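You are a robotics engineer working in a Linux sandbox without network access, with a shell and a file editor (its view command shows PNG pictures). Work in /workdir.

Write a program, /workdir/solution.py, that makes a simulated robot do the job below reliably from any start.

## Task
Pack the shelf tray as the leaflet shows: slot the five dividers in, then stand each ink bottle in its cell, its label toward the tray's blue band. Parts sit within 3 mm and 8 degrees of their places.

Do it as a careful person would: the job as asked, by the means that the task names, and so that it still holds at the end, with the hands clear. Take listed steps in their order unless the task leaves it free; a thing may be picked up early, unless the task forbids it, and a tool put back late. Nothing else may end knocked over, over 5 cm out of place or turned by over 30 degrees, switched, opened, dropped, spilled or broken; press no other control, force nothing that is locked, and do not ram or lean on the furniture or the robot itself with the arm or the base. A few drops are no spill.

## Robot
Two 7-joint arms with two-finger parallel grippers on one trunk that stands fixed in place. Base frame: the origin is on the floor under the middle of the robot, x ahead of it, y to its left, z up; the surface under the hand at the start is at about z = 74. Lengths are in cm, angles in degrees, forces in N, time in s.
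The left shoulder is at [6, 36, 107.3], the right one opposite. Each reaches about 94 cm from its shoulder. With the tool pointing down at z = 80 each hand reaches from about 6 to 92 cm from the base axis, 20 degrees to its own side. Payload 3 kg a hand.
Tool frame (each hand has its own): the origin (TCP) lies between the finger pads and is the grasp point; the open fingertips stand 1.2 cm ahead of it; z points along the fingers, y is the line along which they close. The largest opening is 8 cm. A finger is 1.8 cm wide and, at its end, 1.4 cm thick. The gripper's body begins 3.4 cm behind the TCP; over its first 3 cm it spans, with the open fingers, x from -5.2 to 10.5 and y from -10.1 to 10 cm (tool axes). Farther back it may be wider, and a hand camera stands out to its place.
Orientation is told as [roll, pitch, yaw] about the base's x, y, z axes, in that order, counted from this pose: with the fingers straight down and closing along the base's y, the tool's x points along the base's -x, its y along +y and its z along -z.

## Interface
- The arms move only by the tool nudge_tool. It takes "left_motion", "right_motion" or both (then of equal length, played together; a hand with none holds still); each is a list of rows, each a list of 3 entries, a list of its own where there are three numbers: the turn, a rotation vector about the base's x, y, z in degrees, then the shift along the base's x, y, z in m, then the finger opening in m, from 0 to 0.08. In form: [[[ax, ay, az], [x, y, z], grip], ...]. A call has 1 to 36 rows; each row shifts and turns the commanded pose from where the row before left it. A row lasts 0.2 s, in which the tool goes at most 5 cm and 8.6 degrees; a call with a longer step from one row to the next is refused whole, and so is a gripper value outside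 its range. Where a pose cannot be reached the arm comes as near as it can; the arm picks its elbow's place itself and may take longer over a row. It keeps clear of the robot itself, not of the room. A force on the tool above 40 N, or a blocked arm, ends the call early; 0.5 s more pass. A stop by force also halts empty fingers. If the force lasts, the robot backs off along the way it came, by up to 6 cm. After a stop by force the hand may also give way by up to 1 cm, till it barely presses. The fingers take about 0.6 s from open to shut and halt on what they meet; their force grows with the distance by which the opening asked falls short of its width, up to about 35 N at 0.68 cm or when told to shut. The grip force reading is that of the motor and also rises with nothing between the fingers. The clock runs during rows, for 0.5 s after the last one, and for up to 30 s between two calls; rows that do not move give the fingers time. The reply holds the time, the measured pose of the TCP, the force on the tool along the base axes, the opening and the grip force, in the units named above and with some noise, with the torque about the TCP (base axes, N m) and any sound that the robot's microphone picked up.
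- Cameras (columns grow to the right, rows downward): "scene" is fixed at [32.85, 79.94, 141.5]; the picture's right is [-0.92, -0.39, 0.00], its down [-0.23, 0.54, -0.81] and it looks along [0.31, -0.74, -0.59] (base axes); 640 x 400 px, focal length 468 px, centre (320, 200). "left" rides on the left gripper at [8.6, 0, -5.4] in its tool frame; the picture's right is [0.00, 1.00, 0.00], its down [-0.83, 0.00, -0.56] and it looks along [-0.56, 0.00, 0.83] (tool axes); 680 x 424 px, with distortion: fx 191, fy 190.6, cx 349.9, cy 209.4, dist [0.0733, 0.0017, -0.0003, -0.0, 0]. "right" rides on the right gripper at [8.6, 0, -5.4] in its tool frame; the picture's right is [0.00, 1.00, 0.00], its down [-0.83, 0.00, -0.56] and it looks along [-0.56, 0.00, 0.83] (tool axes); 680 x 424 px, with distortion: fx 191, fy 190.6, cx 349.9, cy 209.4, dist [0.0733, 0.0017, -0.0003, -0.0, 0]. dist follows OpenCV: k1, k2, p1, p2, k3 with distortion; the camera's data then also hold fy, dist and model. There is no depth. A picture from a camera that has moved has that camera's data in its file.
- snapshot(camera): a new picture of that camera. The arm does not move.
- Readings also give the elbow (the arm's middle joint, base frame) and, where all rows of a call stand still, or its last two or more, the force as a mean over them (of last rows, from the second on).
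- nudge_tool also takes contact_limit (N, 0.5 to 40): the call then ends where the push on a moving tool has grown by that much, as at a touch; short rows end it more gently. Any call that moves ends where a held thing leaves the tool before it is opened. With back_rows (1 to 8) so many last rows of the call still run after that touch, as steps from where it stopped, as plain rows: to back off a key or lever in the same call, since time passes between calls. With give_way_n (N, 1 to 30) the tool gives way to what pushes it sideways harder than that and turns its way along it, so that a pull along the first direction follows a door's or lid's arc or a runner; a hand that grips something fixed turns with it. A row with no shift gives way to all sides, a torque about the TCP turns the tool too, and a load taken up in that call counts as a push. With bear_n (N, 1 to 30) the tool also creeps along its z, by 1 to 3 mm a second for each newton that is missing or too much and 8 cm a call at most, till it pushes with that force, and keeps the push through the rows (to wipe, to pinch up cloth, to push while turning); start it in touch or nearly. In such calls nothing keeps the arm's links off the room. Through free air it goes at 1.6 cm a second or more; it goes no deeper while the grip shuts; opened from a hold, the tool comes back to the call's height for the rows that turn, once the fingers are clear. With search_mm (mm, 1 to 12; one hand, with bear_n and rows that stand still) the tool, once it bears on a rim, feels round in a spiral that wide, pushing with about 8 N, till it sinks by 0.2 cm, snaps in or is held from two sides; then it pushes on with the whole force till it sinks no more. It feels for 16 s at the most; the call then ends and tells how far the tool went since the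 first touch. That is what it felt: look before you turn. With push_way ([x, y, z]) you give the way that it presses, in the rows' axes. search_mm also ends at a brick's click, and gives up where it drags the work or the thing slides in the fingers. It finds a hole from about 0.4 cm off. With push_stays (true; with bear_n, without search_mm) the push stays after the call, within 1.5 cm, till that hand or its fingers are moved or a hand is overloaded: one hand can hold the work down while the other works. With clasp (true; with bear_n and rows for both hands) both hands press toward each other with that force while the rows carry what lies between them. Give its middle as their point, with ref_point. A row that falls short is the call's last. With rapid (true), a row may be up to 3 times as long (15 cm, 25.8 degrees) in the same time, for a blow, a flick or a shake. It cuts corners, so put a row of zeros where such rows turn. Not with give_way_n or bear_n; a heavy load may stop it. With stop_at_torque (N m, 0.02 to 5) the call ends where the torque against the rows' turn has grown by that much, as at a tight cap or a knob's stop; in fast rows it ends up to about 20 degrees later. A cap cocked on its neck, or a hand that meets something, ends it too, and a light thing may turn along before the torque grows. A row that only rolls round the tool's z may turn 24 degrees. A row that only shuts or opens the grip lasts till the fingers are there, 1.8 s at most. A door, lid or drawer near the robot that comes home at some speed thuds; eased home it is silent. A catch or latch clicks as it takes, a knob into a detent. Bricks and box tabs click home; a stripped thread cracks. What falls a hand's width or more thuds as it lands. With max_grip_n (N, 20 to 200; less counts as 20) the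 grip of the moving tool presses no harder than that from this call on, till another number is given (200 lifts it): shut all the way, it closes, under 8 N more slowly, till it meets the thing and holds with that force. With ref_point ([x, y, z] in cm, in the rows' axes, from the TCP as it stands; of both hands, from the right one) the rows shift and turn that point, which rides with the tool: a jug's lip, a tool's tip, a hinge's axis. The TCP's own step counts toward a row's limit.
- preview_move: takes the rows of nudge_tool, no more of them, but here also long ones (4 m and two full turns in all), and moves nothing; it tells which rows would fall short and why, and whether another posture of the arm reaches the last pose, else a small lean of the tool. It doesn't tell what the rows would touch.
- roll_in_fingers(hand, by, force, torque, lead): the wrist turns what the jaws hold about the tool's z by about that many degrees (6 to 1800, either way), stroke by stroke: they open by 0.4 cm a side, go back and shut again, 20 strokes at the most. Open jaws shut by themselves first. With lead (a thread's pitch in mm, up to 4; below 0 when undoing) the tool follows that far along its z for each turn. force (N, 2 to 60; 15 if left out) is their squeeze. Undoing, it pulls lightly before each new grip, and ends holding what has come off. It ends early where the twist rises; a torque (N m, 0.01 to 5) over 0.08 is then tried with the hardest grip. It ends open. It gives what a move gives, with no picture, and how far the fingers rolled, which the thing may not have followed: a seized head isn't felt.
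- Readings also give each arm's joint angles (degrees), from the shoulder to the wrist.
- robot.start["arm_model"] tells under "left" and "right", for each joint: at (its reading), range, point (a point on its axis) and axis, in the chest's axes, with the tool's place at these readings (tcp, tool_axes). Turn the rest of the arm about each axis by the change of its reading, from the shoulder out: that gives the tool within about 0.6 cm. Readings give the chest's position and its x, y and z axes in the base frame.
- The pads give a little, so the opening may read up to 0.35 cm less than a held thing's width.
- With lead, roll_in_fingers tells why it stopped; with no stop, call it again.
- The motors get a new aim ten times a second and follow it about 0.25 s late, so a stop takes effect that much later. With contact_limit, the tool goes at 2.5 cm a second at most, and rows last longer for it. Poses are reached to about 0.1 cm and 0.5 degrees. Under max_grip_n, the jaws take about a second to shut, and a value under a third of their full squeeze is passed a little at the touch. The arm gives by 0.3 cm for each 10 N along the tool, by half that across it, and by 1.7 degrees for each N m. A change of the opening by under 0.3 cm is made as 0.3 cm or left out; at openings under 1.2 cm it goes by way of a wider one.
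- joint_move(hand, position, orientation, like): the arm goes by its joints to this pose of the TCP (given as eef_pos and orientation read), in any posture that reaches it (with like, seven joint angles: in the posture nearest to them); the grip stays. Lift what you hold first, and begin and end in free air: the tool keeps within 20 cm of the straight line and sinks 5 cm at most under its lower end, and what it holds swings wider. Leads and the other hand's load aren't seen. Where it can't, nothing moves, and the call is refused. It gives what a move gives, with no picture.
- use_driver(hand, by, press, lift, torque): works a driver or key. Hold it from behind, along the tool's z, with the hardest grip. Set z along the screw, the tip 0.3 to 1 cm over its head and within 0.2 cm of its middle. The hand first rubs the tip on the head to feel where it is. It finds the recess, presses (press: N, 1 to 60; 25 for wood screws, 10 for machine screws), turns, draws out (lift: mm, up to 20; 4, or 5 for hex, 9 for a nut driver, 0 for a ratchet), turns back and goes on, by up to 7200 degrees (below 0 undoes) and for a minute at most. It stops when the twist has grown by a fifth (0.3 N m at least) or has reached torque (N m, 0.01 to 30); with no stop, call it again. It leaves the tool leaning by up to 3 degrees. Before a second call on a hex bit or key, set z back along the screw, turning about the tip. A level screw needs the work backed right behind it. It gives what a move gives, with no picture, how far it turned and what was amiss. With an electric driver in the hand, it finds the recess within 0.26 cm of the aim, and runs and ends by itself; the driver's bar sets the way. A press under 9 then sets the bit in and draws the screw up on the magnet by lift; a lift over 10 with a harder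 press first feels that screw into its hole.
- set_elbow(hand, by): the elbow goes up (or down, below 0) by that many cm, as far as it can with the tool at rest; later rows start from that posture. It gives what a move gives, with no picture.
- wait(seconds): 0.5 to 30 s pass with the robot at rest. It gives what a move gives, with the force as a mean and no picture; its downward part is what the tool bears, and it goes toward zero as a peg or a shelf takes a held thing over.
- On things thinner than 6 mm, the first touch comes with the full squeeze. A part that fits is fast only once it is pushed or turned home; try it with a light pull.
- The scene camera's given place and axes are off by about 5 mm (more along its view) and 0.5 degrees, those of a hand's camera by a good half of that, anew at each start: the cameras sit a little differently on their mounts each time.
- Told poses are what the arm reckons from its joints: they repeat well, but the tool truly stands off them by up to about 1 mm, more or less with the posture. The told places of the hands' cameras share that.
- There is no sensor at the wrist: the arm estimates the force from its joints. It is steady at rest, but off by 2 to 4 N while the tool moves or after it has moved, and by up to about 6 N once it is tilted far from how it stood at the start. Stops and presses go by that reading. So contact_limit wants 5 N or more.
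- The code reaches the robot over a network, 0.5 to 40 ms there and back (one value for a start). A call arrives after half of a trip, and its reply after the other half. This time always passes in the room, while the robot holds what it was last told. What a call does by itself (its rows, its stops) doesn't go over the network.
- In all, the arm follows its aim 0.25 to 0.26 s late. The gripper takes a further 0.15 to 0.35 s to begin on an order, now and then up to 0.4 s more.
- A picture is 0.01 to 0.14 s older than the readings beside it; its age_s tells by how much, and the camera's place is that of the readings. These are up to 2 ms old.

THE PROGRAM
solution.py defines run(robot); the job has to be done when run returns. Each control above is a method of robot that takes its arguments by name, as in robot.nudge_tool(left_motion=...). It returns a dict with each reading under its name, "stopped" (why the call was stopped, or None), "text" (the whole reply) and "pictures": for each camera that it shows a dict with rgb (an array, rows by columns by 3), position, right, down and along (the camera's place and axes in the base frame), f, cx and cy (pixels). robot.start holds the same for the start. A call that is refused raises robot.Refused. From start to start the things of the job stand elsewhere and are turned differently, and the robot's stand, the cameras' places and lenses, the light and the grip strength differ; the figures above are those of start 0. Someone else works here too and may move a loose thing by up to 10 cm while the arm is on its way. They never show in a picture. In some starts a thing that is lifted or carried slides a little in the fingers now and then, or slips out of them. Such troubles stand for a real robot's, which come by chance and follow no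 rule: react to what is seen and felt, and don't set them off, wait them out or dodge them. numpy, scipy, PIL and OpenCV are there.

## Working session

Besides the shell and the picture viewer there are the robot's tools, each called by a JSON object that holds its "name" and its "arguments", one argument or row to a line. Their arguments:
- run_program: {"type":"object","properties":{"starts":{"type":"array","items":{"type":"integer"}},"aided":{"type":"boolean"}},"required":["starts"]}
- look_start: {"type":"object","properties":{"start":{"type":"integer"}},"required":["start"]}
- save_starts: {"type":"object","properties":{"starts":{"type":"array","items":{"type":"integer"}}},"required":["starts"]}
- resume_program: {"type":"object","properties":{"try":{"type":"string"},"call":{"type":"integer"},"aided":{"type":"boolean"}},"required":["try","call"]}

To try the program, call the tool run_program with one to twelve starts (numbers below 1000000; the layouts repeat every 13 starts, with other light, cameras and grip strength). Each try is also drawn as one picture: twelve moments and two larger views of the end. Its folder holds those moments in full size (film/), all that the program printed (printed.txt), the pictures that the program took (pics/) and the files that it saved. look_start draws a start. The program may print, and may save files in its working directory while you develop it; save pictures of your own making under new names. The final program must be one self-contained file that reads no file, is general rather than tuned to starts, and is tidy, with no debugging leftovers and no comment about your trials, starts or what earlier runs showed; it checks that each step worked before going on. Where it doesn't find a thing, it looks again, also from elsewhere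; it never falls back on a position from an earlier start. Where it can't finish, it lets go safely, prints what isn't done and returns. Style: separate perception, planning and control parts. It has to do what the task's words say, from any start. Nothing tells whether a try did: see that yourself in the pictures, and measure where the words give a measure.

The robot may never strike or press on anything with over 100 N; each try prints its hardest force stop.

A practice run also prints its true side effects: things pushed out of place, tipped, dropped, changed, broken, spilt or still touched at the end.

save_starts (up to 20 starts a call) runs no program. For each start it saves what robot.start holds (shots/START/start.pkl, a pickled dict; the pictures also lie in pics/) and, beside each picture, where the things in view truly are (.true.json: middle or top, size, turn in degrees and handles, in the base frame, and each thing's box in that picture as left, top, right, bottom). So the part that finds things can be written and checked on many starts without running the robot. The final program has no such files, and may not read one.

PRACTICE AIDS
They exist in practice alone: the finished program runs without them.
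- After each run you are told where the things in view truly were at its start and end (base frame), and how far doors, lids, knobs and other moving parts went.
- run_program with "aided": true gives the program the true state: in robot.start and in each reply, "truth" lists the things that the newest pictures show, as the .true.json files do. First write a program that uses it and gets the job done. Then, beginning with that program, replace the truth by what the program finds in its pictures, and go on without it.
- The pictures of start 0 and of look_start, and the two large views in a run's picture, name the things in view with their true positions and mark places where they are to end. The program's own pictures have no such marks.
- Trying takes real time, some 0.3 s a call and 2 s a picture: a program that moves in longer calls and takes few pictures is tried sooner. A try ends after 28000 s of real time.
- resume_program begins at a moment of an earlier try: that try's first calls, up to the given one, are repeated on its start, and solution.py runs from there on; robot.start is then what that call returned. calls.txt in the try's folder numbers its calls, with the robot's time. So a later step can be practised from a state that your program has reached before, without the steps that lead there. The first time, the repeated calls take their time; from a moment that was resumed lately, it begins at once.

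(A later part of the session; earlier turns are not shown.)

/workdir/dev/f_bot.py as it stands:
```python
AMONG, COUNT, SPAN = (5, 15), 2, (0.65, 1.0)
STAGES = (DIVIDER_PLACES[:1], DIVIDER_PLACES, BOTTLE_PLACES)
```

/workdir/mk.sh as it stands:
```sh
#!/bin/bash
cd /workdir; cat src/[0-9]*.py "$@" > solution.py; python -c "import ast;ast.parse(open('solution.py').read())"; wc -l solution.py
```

```bash
cd /workdir; cat src/9_pack.py
```

```text
# ======================================================================================
# The job: picking and placing
# ======================================================================================

HEADROOM = 1.8      # under a carried part: more than it can slide down in the fingers
OVER_RIM = TRAY_HEIGHT - TRAY_FLOOR + HEADROOM
STEPS_PER_PLACE = 8
MOST_FAILURES = 4
MOST_SETBACKS = 30


class Handler(Scout):
    """Picks parts up and puts them down, and checks each of these steps."""

    def hover_over(self, part, move, opening):
        """Takes a hand above a part and looks whether it is still there. Returns the move's start as it is now."""
        arm, expected = self.use(move.hand), part.pose
        arm.grip = opening
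        part.failures += 1
        part.tried.append(move.start @ move.grasp)
        self.fly(arm, raised(move.start @ move.grasp, HOVER))
        there = self.world.refit(part, self.look())
        part.missing = not there
        shift, angle = gap(part.pose, expected)
        if not there or shift > 0.8 or angle > 7:
            raise Setback(f"the {part.name} is not where it was")
        part.missing = True
        return part.pose @ inverse(expected) @ move.start

    def take(self, part, move):
        """Closes the fingers on a part, after a look from above it, and checks that they hold it."""
        start = self.hover_over(part, move, openings(part, move.grasp)[0])
        arm, grasp, edgewise = self.arm, start @ move.grasp, by_edges(part, move.grasp)
        arm.glide([raised(grasp, 5), raised(grasp, 2.4)])
        if edgewise:
            arm.feel_down(3.1, press=0.08)
        else:
            arm.glide(grasp, step=0.5, touch=10)
        if arm.pose[2, 3] > grasp[2, 3] + 0.25:
            raise Setback(f"the hand met something on its way to the {part.name}")
        arm.set_fingers(0)
        if by_body(part, move.grasp):
            arm.hold = Hold(inverse(move.grasp)) if abs(arm.opening - 2 * BOTTLE_HALF) < 0.5 else None
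        elif part.is_bottle:
            arm.hold = self.hold_of_bottle(part)
        elif edgewise:
            arm.hold = Hold(inverse(arm.pose) @ start) if 2.6 < arm.opening < DIVIDER_HEIGHT + 0.2 else None
        elif self.world.is_ready(part):
            arm.hold = DividerHold(arm.picture(), part.kind, inverse(move.grasp)) if 0.1 < arm.opening < 2 * CARD else None
        else:
            arm.hold = Hold(inverse(move.grasp)) if 0.1 < arm.opening < 2.0 else None
        if arm.hold is None:
            raise Setback(f"the fingers did not get the {part.name}")
        arm.part = part
        part.held, part.place, part.missing = True, None, False

    def hold_of_bottle(self, part):
        """How a bottle sits in the fingers that have just shut on its cap; None if it doesn't."""
        view, before = self.arm.picture(), part.pose
        if abs(self.arm.opening - 2 * CAP_RADIUS + 0.1) > 0.3 or not self.world.refit(part, view):
            return None
        part.pose = part.pose @ frame(yaw=0.6 * np.clip(turn_of(inverse(part.pose) @ before)[2], -3, 3))
        return BottleHold(view, part.kind, part.pose, part.is_labelled)

    def carry(self, goal, side=None):
        """Carries the held part to a pose, no higher than need be; by way of a pose beside it if that is lower."""
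        arm = self.arm
        points = np.vstack([hand_points(arm.opening), arm.part.surface(arm.hold.pose)])
        blocks = self.obstacles(arm, arm.part)
        relief = Relief(blocks, HEADROOM, 1.5, HEADROOM)
        ways = [[goal]]
        if side is not None:
            sweep = np.array([between(side, goal, share) for share in np.linspace(0, 1, 7)]) @ inverse(arm.hold.pose)
            if reaches(arm.hand, sweep).all() and all(clearance(apply(pose, points), blocks) > 0.3 for pose in sweep):
                ways.append([side, goal])
        options = []
        for way in ways:
            tools = [pose @ inverse(arm.hold.pose) for pose in way]
            found = route(arm.hand, arm.aim, tools[0], points, relief, 1.2, 0.5)
            if found:
                cost = found[1] + 3 * (found[0][-1, 2, 3] - tools[0][2, 3]) + 8 * (len(way) - 1)
                options.append((cost, legs(arm.aim, found[0], tools[0]) + tools[1:]))
        if not options:
            raise NoPath(f"there is no path for the {arm.part.name}")
        arm.glide(*min(options, key=lambda option: option[0])[1])

    def check_hold(self):
        """Looks whether the held part has slid in the fingers; if it seems so, once more from a little higher."""
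        arm = self.arm
        before, view = arm.hold.pose, self.look()
        shown = arm.hold.measure([view])
        shift, angle = gap(before, arm.hold.pose)
        if not shown or shift > 0.15 or angle > 1.5:
            arm.hold.pose = before
            arm.glide(raised(arm.aim, 1.5))
            arm.hold.measure([view, self.look()])

    def line_up(self, goal, height):
        """Brings the held part, as it now sits in the fingers, straight above its goal."""
        arm = self.arm
        tool = goal @ inverse(arm.hold.pose)
        room = clearance(apply(tool, hand_points(arm.opening)), self.world.blocks(arm.part))
        if not reaches(arm.hand, tool, -0.7) or room < -0.1:
            raise Setback(f"the {arm.part.name} has slid too far in the fingers")
        above = raised(tool, height)
        arm.glide(raised(above, max(0.0, arm.aim[2, 3] - above[2, 3])), above, step=1.5)

    def lower(self, goal):
        """Lowers the held part gently, a little harder once it is well in. Returns how far short it stopped."""
        arm = self.arm
        tool = goal @ inverse(arm.hold.pose)
        if arm.glide(tool, step=0.5, touch=8) and 0.2 < arm.pose[2, 3] - tool[2, 3] < 2.8:
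            arm.glide(tool, step=0.5, touch=14)
        return arm.pose[2, 3] - tool[2, 3]

    def let_go(self):
        """Opens the fingers and lifts the hand away; from a packed divider also a little aside, for a look at it."""
        arm = self.arm
        part, hold, arm.part, arm.hold = arm.part, arm.hold, None, None
        if part:
            part.held = False
        arm.set_fingers(openings(part, inverse(hold.pose))[1] if part else max(arm.grip, arm.opening + 1.5))
        up = raised(arm.aim, HOVER)
        asides = [up @ frame(y=side) for side in (3.5, -3.5) if part and not part.is_bottle and not part.is_loose]
        arm.glide([raised(arm.aim, 5), next((pose for pose in asides if reaches(arm.hand, pose)), up)])

    def pack(self, place):
        """Puts the held part into its place in the tray."""
        world, arm, part = self.world, self.arm, self.arm.part
        over = raised(world.tray @ place, OVER_RIM)
        self.carry(over, over @ frame(y=7.0 * np.sign(place[1, 3])) if part.is_bottle else None)
        for offset in ((0, 0), (0, 0), (0.2, 0.2), (-0.2, -0.2), (0.2, -0.2), (-0.2, 0.2)):
            self.check_hold()
            if world.tray_missing:
                raise Setback("the tray is not where it was")
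            goal = world.tray @ place @ frame(*offset)
            self.line_up(goal, OVER_RIM)
            try:
                if self.lower(goal) < (HEADROOM if part.is_bottle else 0.6):
                    break
            except Slipped as slip:
                print(f"Setback: {slip} just over its place.")
                break
            arm.glide(raised(arm.aim, max(0.0, over[2, 3] - part.pose[2, 3])), step=1.5)
        else:
            raise Setback(f"the {part.name} did not go in")
        part.place, part.pose, part.failures = place, world.tray @ place, 0
        self.let_go()
        if world.sits(part, self.look()) <= 0:
            self.inspect([part])

    def stand(self, goal):
        """Sets the held part down on the table. A divider is to be looked for again after that."""
        arm, part = self.arm, self.arm.part
        self.carry(raised(goal, HEADROOM))
        self.check_hold()
        self.line_up(raised(goal, 1), HEADROOM - 1)
        if not part.is_bottle:
            arm.feel_down(HEADROOM + 1.5, press=0.05)
        elif self.lower(goal) > HEADROOM:
            raise Setback(f"the {part.name} could not be set down")
        part.pose, part.eyes = goal, []
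        if part.is_upright:
            part.failures = 0
        self.let_go()
        part.missing = not (part.is_bottle and self.world.refit(part, self.look()))

    def set_aside(self):
        """Puts what the hand holds on the open table."""
        world, arm, part = self.world, self.arm, self.arm.part
        if world.tray_missing:
            arm.glide(raised(arm.aim, max(0.0, TABLE_Z + BOTTLE_HEIGHT + HEADROOM - part.pose[2, 3])))
            self.refind_tray([arm.picture()])
        blocks, grasp = world.blocks(part), inverse(arm.hold.pose)
        roll = 90 * by_body(part, grasp) if part.is_bottle else min(ROLLS, key=lambda roll: (resting(roll) @ grasp)[2, 2])
        points = hand_points(openings(part, grasp)[1])
        for goal in sorted(stands(part, blocks, 8, 6.0, roll), key=lambda goal: np.dot(gap(goal, part.pose), (1, 0.1))):
            if approachable(arm.hand, goal @ grasp) and clearance(apply(raised(goal @ grasp, 1), points), blocks) > 0.5:
                with contextlib.suppress(NoPath):
                    return self.stand(goal)
        raise Setback(f"there is no place to put the {part.name} down")

    def hand_over(self, move):
        """Passes the held divider to the other hand, in the air."""
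        giver, taker, part = self.arm, self.arms[move.hand], self.arm.part
        self.carry(move.start)
        tool = part.pose @ move.grasp
        taker.grip = 4.0
        self.fly(taker, way_out(taker.hand, tool)[1])
        try:
            taker.glide(way_out(taker.hand, tool)[0], step=2.0)
            if taker.glide(tool, step=0.5, touch=8):
                raise Setback(f"the hand met something on its way to the {part.name}")
            taker.set_fingers(0)
            if not 0.1 < taker.opening < 1.5:
                raise Setback(f"the {taker.hand} hand did not get the {part.name}")
            giver.part, giver.hold, taker.part, taker.hold = None, None, part, Hold(inverse(move.grasp))
            self.arm = taker
        finally:
            empty = self.other(self.arm)
            empty.set_fingers(4.8)
            empty.glide(*way_out(empty.hand, empty.aim), step=2.0)
            self.use(self.arm.hand)

    def drag(self, part, move):
        """Presses the shut fingers on a lying divider and drags it over the table."""
        start = self.hover_over(part, move, 0.0)
        arm = self.arm
        arm.glide(raised(start @ move.grasp, 1.0))
        if not arm.feel_down(2.2, press=0.18):
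            raise Setback(f"the fingers did not meet the {part.name}")
        arm.glide(move.goal @ inverse(move.start) @ arm.aim, step=0.5, touch=20)
        arm.glide(raised(arm.aim, HOVER))
        part.pose = move.goal

    def inspect(self, parts):
        """Looks from further sides until each of some packed parts has been seen in its place or found amiss."""
        world = self.world
        votes = dict.fromkeys(parts, 0)
        middle = np.mean([part.pose[:3, 3] for part in parts], axis=0) + [0, 0, 4]
        for view in self.views_round(middle, 3, (20, 24), floor=13):
            for part in parts:
                votes[part] += world.sits(part, view)
            if min(votes.values()) > 0 and not world.tray_missing:
                return
        if world.tray_missing:
            raise Setback("the tray is not where it was")
        for part in parts:
            if votes[part] < 0:
                part.place, part.missing = None, True
                print(f"The {part.name} does not sit in its place.")

    def slide_tray(self, move):
        """Takes the tray by a wall and slides it a little over the table."""
        arm, world = self.use(move.hand), self.world
        arm.grip = 2.0
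        self.fly(arm, raised(move.start @ move.grasp, HOVER))
        self.look()
        if world.tray_missing or gap(world.tray, move.start)[0] > 0.8:
            raise Setback("the tray is not where it was")
        arm.glide(raised(world.tray @ move.grasp, 2))
        if arm.glide(world.tray @ move.grasp, step=0.5, touch=10):
            raise Setback("the hand met something on its way to the tray")
        arm.set_fingers(0)
        grasp = inverse(world.tray) @ arm.aim
        arm.glide(raised(move.goal @ grasp, 0.05), step=0.5, touch=15)
        slid = arm.pose @ inverse(grasp)
        world.move_tray(frame(*slid[:2, 3], TABLE_Z, yaw_of(slid)))
        self.let_go()
        self.look()


class Packer(Handler):
    """Fills the tray's places in the leaflet's order, and gets over setbacks."""

    def __init__(self, robot):
        super().__init__(robot)
        self.setbacks = 0

    def choose(self, kind, place):
        """The part to go into a place, its move, and the pose in the tray that the move ends in, if it does."""
        world = self.world
        places = [place] if kind in COLOURS else [place, place @ frame(yaw=180)]
        goals = [world.tray @ pose for pose in places]
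        options = []
        for part in world.at_hand(kind):
            blocks, doubt = world.blocks(part), 2.0 * part.failures
            known = part.is_labelled or not part.is_bottle
            move = best_move(part, [part.pose], goals, blocks, self.hand_costs()) if known else None
            if move:
                options.append((move.cost + doubt, part, move, inverse(world.tray) @ move.goal))
            if move is None or (part.is_bottle and move.cost > 6):
                move = staging_move(part, goals if known else [], blocks, self.hand_costs())
                if move:
                    options.append((move.cost + doubt + (3 if known else 8), part, move, None))
        return min(options, key=lambda option: option[0])[1:] if options else None

    def move_away(self, bottles, roll=0):
        """Puts the first of some bottles that can be moved on a free spot; tells whether there was one."""
        for part in bottles:
            move = staging_move(part, [], self.world.blocks(part), self.hand_costs(), roll)
            if move:
                self.take(part, move)
                self.stand(move.goal)
                return True
        return False

    def neighbours(self, poses, but):
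        """The bottles that stand next to some poses, loose and near ones first."""
        def distance(part):
            return min(gap(part.pose, pose)[0] for pose in poses)

        near = [part for part in self.world.parts if part.is_bottle and part not in but and not part.missing
                and distance(part) < 13]
        return sorted(near, key=lambda part: distance(part) + 6 * (not part.is_loose))

    def make_room(self, kind, place):
        """Moves the tray or a bottle that stands in the way of filling a place."""
        world, parts = self.world, self.world.at_hand(kind)
        tools = place @ grasps(parts[0])[0]
        move = tray_shift(world, self.hand_costs(), lambda tray: within_reach(tray @ tools))
        if move:
            self.slide_tray(move)
        elif not self.move_away(self.neighbours([world.tray @ place] + [part.pose for part in parts], parts)):
            raise GiveUp(f"no {kind} part can be brought to its place")

    def pick_up_divider(self, part):
        """Stands a fallen divider on the table; from one hand to the other if it can't be taken by its top edge."""
        blocks = self.world.blocks(part)
        for roll in ROLLS:
            move = staging_move(part, [], blocks, self.hand_costs(), roll)
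            if move:
                square = gap(move.start, part.pose)[1] < 12
                self.take(part, move)
                passing = roll and square and hand_over_move(part, move.hand, inverse(self.arm.hold.pose), blocks)
                if not passing:
                    return self.stand(move.goal)
                self.hand_over(passing)
                return self.set_aside()
        move = drag_move(part, blocks, self.hand_costs())
        if move:
            return self.drag(part, move)
        self.clear_round(part, part.middle)

    def pick_up_bottle(self, part):
        """Stands a fallen bottle on the table. If its cap is hard to get at, it is laid elsewhere or room is made."""
        world = self.world
        if self.move_away([part]) or self.move_away([part], roll=90):
            return
        cap = apply(part.pose, [0, 0, BOTTLE_HEIGHT - 0.5])
        move = part.pose[2, 3] < TABLE_Z + 2.6 and tray_shift(
            world, self.hand_costs(), lambda tray: tray_blocks(tray, True)[0].distance(cap) > 4.5)
        if move:
            part.failures += 1
            return self.slide_tray(move)
        self.clear_round(part, cap)

    def clear_round(self, part, spot):
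        """Moves a bottle away from the spot at which a fallen part is to be taken; else leaves that part for later."""
        part.failures += 1
        if not self.move_away(self.neighbours([frame(*spot)], [part])):
            part.failures = MOST_FAILURES
            raise Setback(f"the fingers can't get at the {part.name}")

    def advance(self, kind, place):
        """Takes one step toward filling a place."""
        world = self.world
        if not self.refind_tray():
            raise Setback("the tray was not found again")
        for part in world.parts:
            if part.is_loose and part.failures < MOST_FAILURES:
                if part.missing:
                    self.locate(part)
                if part.is_loose and not world.is_ready(part):
                    return self.pick_up_bottle(part) if part.is_bottle else self.pick_up_divider(part)
        if world.packed_at(place):
            return None
        if not world.at_hand(kind):
            self.look_everywhere()
            if not world.at_hand(kind):
                raise GiveUp(f"no {kind} part is in sight")
        for part in world.at_hand(kind):
            if part.is_bottle:
                self.read_label(part)
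        choice = self.choose(kind, place)
        if choice is None:
            return self.make_room(kind, place)
        part, move, ending = choice
        self.take(part, move)
        return self.stand(move.goal) if ending is None else self.pack(ending)

    def empty_hand(self, slipped):
        """Leaves the working hand empty and clear of the things on the table."""
        arm = self.arm
        for _ in range(3):
            if arm.part and not slipped:
                try:
                    self.set_aside()
                except Setback as setback:
                    print(f"Setback: {setback}.")
                    slipped = isinstance(setback, Slipped)
        if arm.part:
            if not slipped:
                with contextlib.suppress(Setback):
                    arm.glide(raised(arm.aim, TABLE_Z - arm.part.pose[2, 3]), step=0.5, touch=8)
            arm.part.put(frame(*arm.part.middle[:2], TABLE_Z, yaw_of(arm.part.pose)))
            arm.part.missing = True
        if arm.part or arm.pose[2, 3] < TABLE_Z + BOTTLE_HEIGHT + 3:
            self.let_go()

    def attempt(self, step, *arguments):
        """Runs a step. After a setback it frees the hand, lets things come to rest and looks again."""
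        try:
            step(*arguments)
        except Setback as setback:
            print(f"Setback: {setback}.")
            self.setbacks += 1
            with contextlib.suppress(Setback):
                self.empty_hand(isinstance(setback, Slipped))
            self.robot.wait(seconds=1.5)
            self.look()

    def fill(self, kind, place):
        try:
            for _ in range(STEPS_PER_PLACE):
                if not self.world.packed_at(place) and self.setbacks < MOST_SETBACKS:
                    self.attempt(self.advance, kind, place)
        except GiveUp as reason:
            print(f"Going on without one place: {reason}.")

    def fill_all(self, places):
        """Fills places, looks the result over and mends what is amiss; tells whether all are filled."""
        for _ in range(3):
            for part in self.world.parts:
                part.failures = 0
            for kind, place in places:
                self.fill(kind, place)
            parts = [part for part in (self.world.packed_at(place) for _, place in places) if part]
            if parts:
                self.attempt(self.inspect, parts)
            if all(self.world.packed_at(place) for _, place in places):
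                return True
        return False

    def work(self):
        self.survey()
        for places in (DIVIDER_PLACES[:1], DIVIDER_PLACES, BOTTLE_PLACES):
            if not self.fill_all(places):
                return

    def finish(self):
        for hand in sorted(HANDS, key=lambda hand: hand != self.arm.hand):
            with contextlib.suppress(Setback):
                self.fly(self.arms[hand], HOME[hand], floor=13)
        left = [f"the {kind} {'bottle' if kind in COLOURS else 'divider'} at {place[:2, 3].tolist()} in the tray"
                for kind, place in DIVIDER_PLACES + BOTTLE_PLACES if not self.world.packed_at(place)]
        print("Not done: " + "; ".join(left) if left else "The tray is packed.")


def run(robot):
    packer = Packer(robot)
    try:
        packer.work()
    except (GiveUp, Setback) as reason:
        print(f"Stopping: {reason}.")
    packer.finish()
```

```bash
cd /workdir; ./mk.sh dev/tail.py dev/force.py dev/f_bot.py; cat dev/tail.py; cat dev/sc.py
```

```text
2762 solution.py


# ---------------------------------------------------------------- development only
import pickle, time, traceback
_run = run
LOG = []
CUR = {}
def _stack(): return '>'.join(f.name for f in traceback.extract_stack()[:-2] if f.name not in ('work', 'fill_all', 'fill', 'attempt', 'advance', 'go_to_see', 'views_round') and any(f.name in vars(c) for c in (Packer, Handler, Scout)))
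def _state():
    p = CUR.get('p')
    if p is None: return None
    w = p.world
    return dict(tray=w.tray, rack=w.rack, fixed=[(b.pose, b.half) for b in w.fixed], tray_missing=w.tray_missing, parts=[dict(copy.deepcopy(vars(x))) for x in w.parts],
                mounts={h: a.mount.error.copy() for h, a in p.arms.items()}, hand=p.arm.hand, hold=None if p.arm.hold is None else p.arm.hold.pose)
class Proxy:
    def __init__(s, r): s.r = r; s.start = r.start; s.Refused = r.Refused; s.n = 0; s.clock = 0; s.truth = {}
    def __getattr__(s, name):
        def call(**kw):
            st = _stack()
            if s.n >= MAX_CALLS or CUR['p'].setbacks > MAX_SETBACKS: raise RuntimeError('dev cutoff')
            if HOOK: kw = HOOK(s, name, kw, st) or kw
            r = getattr(s.r, name)(**kw); s.n += 1
            e = dict(kind=name, tag=st, n=s.n, truth=r.get('truth'), state=_state())
            if name == 'snapshot':
                h = kw['camera']; p = dict(r['pictures'][h]); p['png'] = cv2.imencode('.png', p.pop('rgb'))[1]
                e.update(kind='snap', hand=h, pic=p, opening=CUR['p'].arms[h].opening, pose=CUR['p'].arms[h].pose)
                print(f"{s.n:4d} {s.clock:6.1f} snap {h[0]} {st}")
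            else:
                e.update(rep={k: v for k, v in r.items() if k not in ('pictures', 'truth')}, args=kw); s.clock = r.get('clock', s.clock)
                for h in HANDS:
                    if h + '_motion' in kw or kw.get('hand') == h:
                        print(f"{s.n:4d} {s.clock:6.1f} {name[:5]} {h[0]} {st} n{len(kw.get(h + '_motion', []))} p{r[h + '_eef_pos']} o{r[h + '_orientation']} F{r[h + '_wrist_force']} g{r[h + '_opening']} j{[round(q) for q in r[h + '_joint angles'][:3]]} {(r['stopped'] or '')[:70]}")
            LOG.append(e)
            return r
        return call
HOOK = None
MAX_CALLS, MAX_SETBACKS = 480, 6
_init = Packer.__init__
def _i(self, robot): CUR['p'] = self; _init(self, robot)
Packer.__init__ = _i
def run(robot):
    t0 = time.process_time()
    for h in HANDS:
        if h not in robot.start.get('pictures', {}): continue
        p = dict(robot.start['pictures'][h]); p['png'] = cv2.imencode('.png', p.pop('rgb'))[1]
        LOG.append(dict(kind='snap', tag='start', n=0, hand=h, pic=p, opening=8, truth=robot.start.get('truth'), state=None, pose=None))
    try: _run(Proxy(robot))
    except Exception: print('CRASH', traceback.format_exc())
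    finally:
        LOG.append(dict(kind='end', tag='end', n=-1, truth=None, state=_state()))
        pickle.dump(LOG, open('log.pkl', 'wb'))
    print('cpu %.0f' % (time.process_time() - t0)); print(' ' * 3000)
"""sc.py RUNPREFIX [div]: messages and a short verdict"""
import sys,glob,os,re,pickle; sys.path.insert(0,'/workdir/dev')
from score import *
for d in sorted(glob.glob(f'/workdir/runs/{sys.argv[1]}*')):
    print('==',os.path.basename(d),end=' ')
    L=[e for e in pickle.load(open(d+'/log.pkl','rb')) if e['truth']] if os.path.exists(d+'/log.pkl') else []
    if L:
        keep=lambda t: len(sys.argv)<3 or 'bottle' not in t['name']
        e=max(L[-8:],key=lambda e:(sum('holder' not in t['name'] and keep(t) for t in e['truth']),e['n']))
        print(score([t for t in e['truth'] if keep(t)])[:300],'calls',L[-1]['n'],end='')
    print(); n=0
    for l in open(d+'/printed.txt'):
        m=re.match(r' *(\d+) +[\d.]+ ',l)
        if m: n=m.group(1)
        elif l.strip(): print('    ',n,l.rstrip()[:110])
```

{"name": "run_program", "arguments": {
  "starts": [7,10,11,12],
  "aided": true
}}

```text
start 7: the program ran to its end; ended at 782 s after 442 calls; force stops 0; side effects: none; picture: runs/020_start7/film.png
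truly, at the start (base frame, cm): shelf tray middle [60.8, 5.1, 76.0], turned -85.0 degrees; long divider middle [63.7, 42.7, 76.6], turned -59.0 degrees; short divider middle [51.7, 44.2, 76.6], turned 31.0 degrees; short divider middle [54.6, 39.5, 76.6], turned 31.0 degrees; short divider middle [57.4, 34.8, 76.6], turned 31.0 degrees; short divider middle [60.3, 30.1, 76.6], turned 31.0 degrees; red ink bottle middle [73.8, -15.8, 77.9], turned 15.0 degrees; red ink bottle middle [79.9, 4.6, 77.9], turned -111.0 degrees; orange ink bottle middle [49.3, 5.3, 77.9], turned -156.0 degrees; orange ink bottle middle [45.7, -7.0, 77.9], turned 161.0 degrees; green ink bottle middle [61.0, -14.3, 77.9], turned 164.0 degrees; green ink bottle middle [62.0, -21.5, 77.9], turned -70.0 degrees; blue ink bottle middle [80.4, -24.2, 77.9], turned 93.0 degrees; blue ink bottle middle [47.8, -41.7, 77.9], turned -59.0 degrees; purple ink bottle middle [80.9, -40.2, 77.9], turned -32.0 degrees; purple ink bottle middle [72.7, -24.1, 77.9], turned 55.0 degrees
truly, at the end (base frame, cm): shelf tray middle [60.7, 5.6, 76.0], turned -86.0 degrees; long divider middle [60.7, 5.6, 76.2], turned -86.0 degrees; short divider middle [60.1, 13.1, 76.2], turned 4.0 degrees; short divider middle [60.5, 8.1, 76.2], turned 4.0 degrees; short divider middle [60.8, 3.1, 76.2], turned 4.0 degrees; short divider middle [61.2, -1.9, 76.2], turned 4.0 degrees; red ink bottle middle [62.5, 15.7, 78.3], turned -86.0 degrees; red ink bottle middle [57.6, 15.5, 78.3], turned -86.0 degrees; orange ink bottle middle [62.9, 10.8, 78.3], turned -86.0 degrees; orange ink bottle middle [57.9, 10.6, 78.3], turned -87.0 degrees; green ink bottle middle [63.2, 5.8, 78.3], turned -87.0 degrees; green ink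 bottle middle [73.2, 2.1, 76.9], turned -130.0 degrees; blue ink bottle middle [58.6, 0.6, 78.3], turned -87.0 degrees; blue ink bottle middle [63.6, 0.8, 78.3], turned -86.0 degrees; purple ink bottle middle [63.7, -4.2, 78.3], turned -87.0 degrees; purple ink bottle middle [58.9, -4.5, 78.3], turned -86.0 degrees

start 10: the program ran to its end; ended at 674 s after 349 calls; force stops 0; side effects: none; picture: runs/020_start10/film.png
truly, at the start (base frame, cm): shelf tray middle [54.0, 7.8, 76.0], turned 70.0 degrees; long divider middle [82.4, 36.0, 76.6], turned -97.0 degrees; short divider middle [74.0, 44.6, 76.6], turned -7.0 degrees; short divider middle [73.3, 39.2, 76.6], turned -7.0 degrees; short divider middle [72.6, 33.7, 76.6], turned -7.0 degrees; short divider middle [71.8, 28.3, 76.6], turned -7.0 degrees; red ink bottle middle [52.8, -33.8, 77.9], turned -42.0 degrees; red ink bottle middle [65.5, -34.4, 77.9], turned -82.0 degrees; orange ink bottle middle [76.0, 5.6, 77.9], turned 93.0 degrees; orange ink bottle middle [83.6, -16.0, 77.9], turned -75.0 degrees; green ink bottle middle [50.2, -20.3, 77.9], turned 139.0 degrees; green ink bottle middle [66.8, -17.6, 77.9], turned 156.0 degrees; blue ink bottle middle [68.8, -8.0, 77.9], turned 88.0 degrees; blue ink bottle middle [78.1, -30.5, 77.9], turned 115.0 degrees; purple ink bottle middle [57.9, -10.0, 77.9], turned -96.0 degrees; purple ink bottle middle [74.8, -18.5, 77.9], turned -95.0 degrees
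truly, at the end (base frame, cm): shelf tray middle [53.7, 8.2, 76.0], turned 70.0 degrees; long divider middle [53.8, 8.2, 76.2], turned -110.0 degrees; short divider middle [51.2, 1.1, 76.2], turned -20.0 degrees; short divider middle [52.9, 5.8, 76.2], turned -20.0 degrees; short divider middle [54.7, 10.5, 76.2], turned -20.0 degrees; short divider middle [56.4, 15.2, 76.2], turned -20.0 degrees; red ink bottle middle [47.8, -0.4, 78.3], turned 68.0 degrees; red ink bottle middle [52.7, -2.0, 78.3], turned 70.0 degrees; orange ink bottle middle [49.6, 4.6, 78.3], turned 70.0 degrees; orange ink bottle middle [54.5, 2.7, 78.3], turned 71.0 degrees; green ink bottle middle [51.5, 9.2, 78.3], turned 69.0 degrees; green ink bottle middle [56.1, 7.3, 78.3], turned 71.0 degrees; blue ink bottle middle [53.0, 13.7, 78.3], turned 70.0 degrees; blue ink bottle middle [57.9, 12.0, 78.3], turned 70.0 degrees; purple ink bottle middle [59.6, 16.5, 78.3], turned 70.0 degrees; purple ink bottle middle [54.9, 18.4, 78.3], turned 70.0 degrees

start 11: the program ran to its end; ended at 653 s after 360 calls; force stops 0; side effects: none; picture: runs/020_start11/film.png
truly, at the start (base frame, cm): shelf tray middle [65.0, 8.8, 76.0], turned 3.0 degrees; long divider middle [76.3, 32.4, 76.6], turned -114.0 degrees; short divider middle [70.7, 43.2, 76.6], turned -24.0 degrees; short divider middle [68.5, 38.2, 76.6], turned -24.0 degrees; short divider middle [66.2, 33.2, 76.6], turned -24.0 degrees; short divider middle [63.9, 28.2, 76.6], turned -24.0 degrees; red ink bottle middle [72.2, -22.3, 77.9], turned -81.0 degrees; red ink bottle middle [49.6, -13.3, 77.9], turned -57.0 degrees; orange ink bottle middle [45.3, 5.0, 77.9], turned 155.0 degrees; orange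 ink bottle middle [73.1, -11.4, 77.9], turned 110.0 degrees; green ink bottle middle [84.1, 12.5, 77.9], turned -132.0 degrees; green ink bottle middle [67.1, -37.0, 77.9], turned -3.0 degrees; blue ink bottle middle [85.2, -23.6, 77.9], turned 107.0 degrees; blue ink bottle middle [61.2, -5.1, 77.9], turned -140.0 degrees; purple ink bottle middle [82.7, -7.9, 77.9], turned 138.0 degrees; purple ink bottle middle [50.2, -30.5, 77.9], turned 121.0 degrees
truly, at the end (base frame, cm): shelf tray middle [64.9, 9.1, 76.0], turned 2.0 degrees; long divider middle [64.9, 9.1, 76.2], turned 2.0 degrees; short divider middle [57.4, 8.9, 76.2], turned -88.0 degrees; short divider middle [62.4, 9.0, 76.2], turned -88.0 degrees; short divider middle [67.4, 9.2, 76.2], turned -88.0 degrees; short divider middle [72.4, 9.3, 76.2], turned -88.0 degrees; red ink bottle middle [55.1, 6.3, 78.3], turned 1.0 degrees; red ink bottle middle [54.8, 11.2, 78.3], turned 1.0 degrees; orange ink bottle middle [60.0, 6.4, 78.3], turned 2.0 degrees; orange ink bottle middle [59.8, 11.4, 78.3], turned 1.0 degrees; green ink bottle middle [65.0, 6.5, 78.3], turned 2.0 degrees; green ink bottle middle [64.9, 11.5, 78.3], turned 2.0 degrees; blue ink bottle middle [70.0, 6.7, 78.3], turned 1.0 degrees; blue ink bottle middle [69.8, 11.7, 78.3], turned 1.0 degrees; purple ink bottle middle [75.1, 6.9, 78.3], turned 1.0 degrees; purple ink bottle middle [74.8, 11.7, 78.3], turned 1.0 degrees

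start 12: the program ran to its end; ended at 540 s after 287 calls; force stops 0; side effects: none; picture: runs/020_start12/film.png
truly, at the start (base frame, cm): shelf tray middle [48.0, 3.3, 76.0], turned 122.0 degrees; long divider middle [63.1, 32.1, 76.6], turned -100.0 degrees; short divider middle [55.1, 41.1, 76.6], turned -10.0 degrees; short divider middle [54.1, 35.7, 76.6], turned -10.0 degrees; short divider middle [53.1, 30.3, 76.6], turned -10.0 degrees; short divider middle [52.1, 24.9, 76.6], turned -10.0 degrees; red ink bottle middle [75.5, -20.0, 77.9], turned 59.0 degrees; red ink bottle middle [53.3, -18.7, 77.9], turned -180.0 degrees; orange ink bottle middle [72.6, -7.8, 77.9], turned 108.0 degrees; orange ink bottle middle [84.3, -29.0, 77.9], turned 98.0 degrees; green ink bottle middle [72.9, 0.1, 77.9], turned 77.0 degrees; green ink bottle middle [61.6, -31.7, 77.9], turned -91.0 degrees; blue ink bottle middle [68.9, 8.1, 77.9], turned -76.0 degrees; blue ink bottle middle [64.0, -20.1, 77.9], turned 173.0 degrees; purple ink bottle middle [91.3, -19.3, 77.9], turned -165.0 degrees; purple ink bottle middle [66.2, -39.4, 77.9], turned 104.0 degrees
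truly, at the end (base frame, cm): shelf tray middle [47.8, 3.0, 76.0], turned 122.0 degrees; long divider middle [47.8, 3.0, 76.2], turned -58.0 degrees; short divider middle [51.8, -3.4, 76.2], turned -148.0 degrees; short divider middle [49.1, 0.9, 76.2], turned -148.0 degrees; short divider middle [46.4, 5.1, 76.2], turned -148.0 degrees; short divider middle [43.8, 9.3, 76.2], turned -148.0 degrees; red ink bottle middle [55.3, -4.1, 78.3], turned 122.0 degrees; red ink bottle middle [51.2, -6.8, 78.3], turned 122.0 degrees; orange ink bottle middle [48.4, -2.6, 78.3], turned 122.0 degrees; orange ink bottle middle [52.6, 0.1, 78.3], turned 122.0 degrees; green ink bottle middle [45.8, 1.7, 78.3], turned 122.0 degrees; green ink bottle middle [50.0, 4.3, 78.3], turned 123.0 degrees; blue ink bottle middle [47.2, 8.6, 78.3], turned 122.0 degrees; blue ink bottle middle [43.1, 5.9, 78.3], turned 122.0 degrees; purple ink bottle middle [44.7, 12.7, 78.3], turned 123.0 degrees; purple ink bottle middle [40.4, 10.1, 78.3], turned 122.0 degrees
```

```bash
cd /workdir; python dev/sc.py 020; cat dev/st.py dev/pl.sh dev/y1.py dev/y7.py
```

```text
== 020_start10 15/15 worst 0.27 cm 2 deg ok calls 345
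     0 PLAN {12: 0.9588810620171195, 9: 0.8729957220158058}
     192 DROP purple bottle at row 31 of 36
     193 Setback: the purple bottle slipped out of the fingers.
     255 DROP orange bottle at row 32 of 34
     256 Setback: the orange bottle slipped out of the fingers.
     345 The tray is packed.
     345 cpu 93
== 020_start11 15/15 worst 0.25 cm 1 deg ok calls 356
     0 PLAN {11: 0.6839679707870632, 5: 0.9659286561561207}
     114 DROP red bottle at row 17 of 18
     115 Setback: the red bottle slipped out of the fingers.
     165 Setback: the fingers did not get the orange bottle.
     260 DROP red bottle at row 15 of 23
     261 Setback: the red bottle slipped out of the fingers.
     356 The tray is packed.
     356 cpu 80
== 020_start12 15/15 worst 0.22 cm 1 deg ok calls 283
     0 PLAN {11: 0.6580515518995604, 10: 0.7904064694975906}
     183 DROP red bottle at row 18 of 23
     184 Setback: the red bottle slipped out of the fingers.
     196 DROP red bottle at row 7 of 12
     197 Setback: the red bottle slipped out of the fingers.
     283 The tray is packed.
     283 cpu 52
== 020_start7 14/15 worst 10.75 cm 44 deg BAD [('green ink bottle', [4.36, 12.23], 76.9, 44.0, 90)] calls 438
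     0 PLAN {9: 0.7943743523026832, 7: 0.8449296533086306}
     141 DROP green bottle at row 18 of 22
     142 Setback: the green bottle slipped out of the fingers.
     169 Setback: the fingers can't get at the green bottle.
     196 DROP blue bottle at row 20 of 26
     197 Setback: the blue bottle slipped out of the fingers.
     293 Going on without one place: no green part is in sight.
     352 Setback: the fingers can't get at the green bottle.
     370 Going on without one place: no green part is in sight.
     374 Setback: the fingers can't get at the green bottle.
     382 Setback: the fingers did not get the blue bottle.
     432 Going on without one place: no green part is in sight.
     438 Not done: the green bottle at [0.0, -2.5] in the tray
     438 cpu 92
"""st.py RUN from to: the steps taken, in short"""
import sys,re,glob
last=None;n=0
for l in open(glob.glob(f'/workdir/runs/{sys.argv[1]}*/printed.txt')[0]):
    m=re.match(r' *(\d+) +[\d.]+ \S+ (\S) (\S*)',l)
    if m:
        n=int(m.group(1)); t=m.group(3).split('>'); t='>'.join(x for x in t[:2] if x not in('fly','look','carry','let_go','line_up','lower','check_hold','hover_over','hold_of_bottle'))
        if int(sys.argv[2])<=n<=int(sys.argv[3]) and t!=last: print(f'{n}{m.group(2)}:{t}',end=' ')
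        last=t
    elif l.strip() and int(sys.argv[2])<=n<=int(sys.argv[3]): print('\n  #',l.strip()[:70])
print()
#!/bin/bash
# run from to
awk -v a=$2 -v b=$3 '{ if ($1 ~ /^[0-9]+$/) n=$1; if (n>=a && n<=b) print }' /workdir/runs/$1*/printed.txt | grep -v '^ *$' | sed -e 's/work>//; s/fill>advance>//; s/nudge/n/; s/views_round>//; s/go_to_see>//; s/fill>//; s/, /,/g; s/stopped in row/row/' | cut -c1-170
from D import *
run=sys.argv[1]; ns=eval(sys.argv[2]); L=load(run)
ims=[]
for n in ns:
    v=view(L[n]); im=show(v).copy(); cv2.putText(im,str(n),(5,20),0,0.7,(255,255,0),2); ims.append(im)
while len(ims)%2: ims.append(np.zeros_like(ims[0]))
cv2.imwrite('/workdir/v/a.png',np.vstack([np.hstack(ims[i:i+2]) for i in range(0,len(ims),2)])[...,::-1])
from D import *
ims=[]
for run,ns,c,half in eval(sys.argv[1]):
    L=load(run)
    for n in ns:
        im=crop(view(L[n]),c,half).copy(); cv2.putText(im,str(n),(5,20),0,0.7,(255,255,0),2); ims.append(im)
while len(ims)%4: ims.append(np.zeros_like(ims[0]))
cv2.imwrite('/workdir/v/a.png',np.vstack([np.hstack(ims[i:i+4]) for i in range(0,len(ims),4)])[...,::-1])
```

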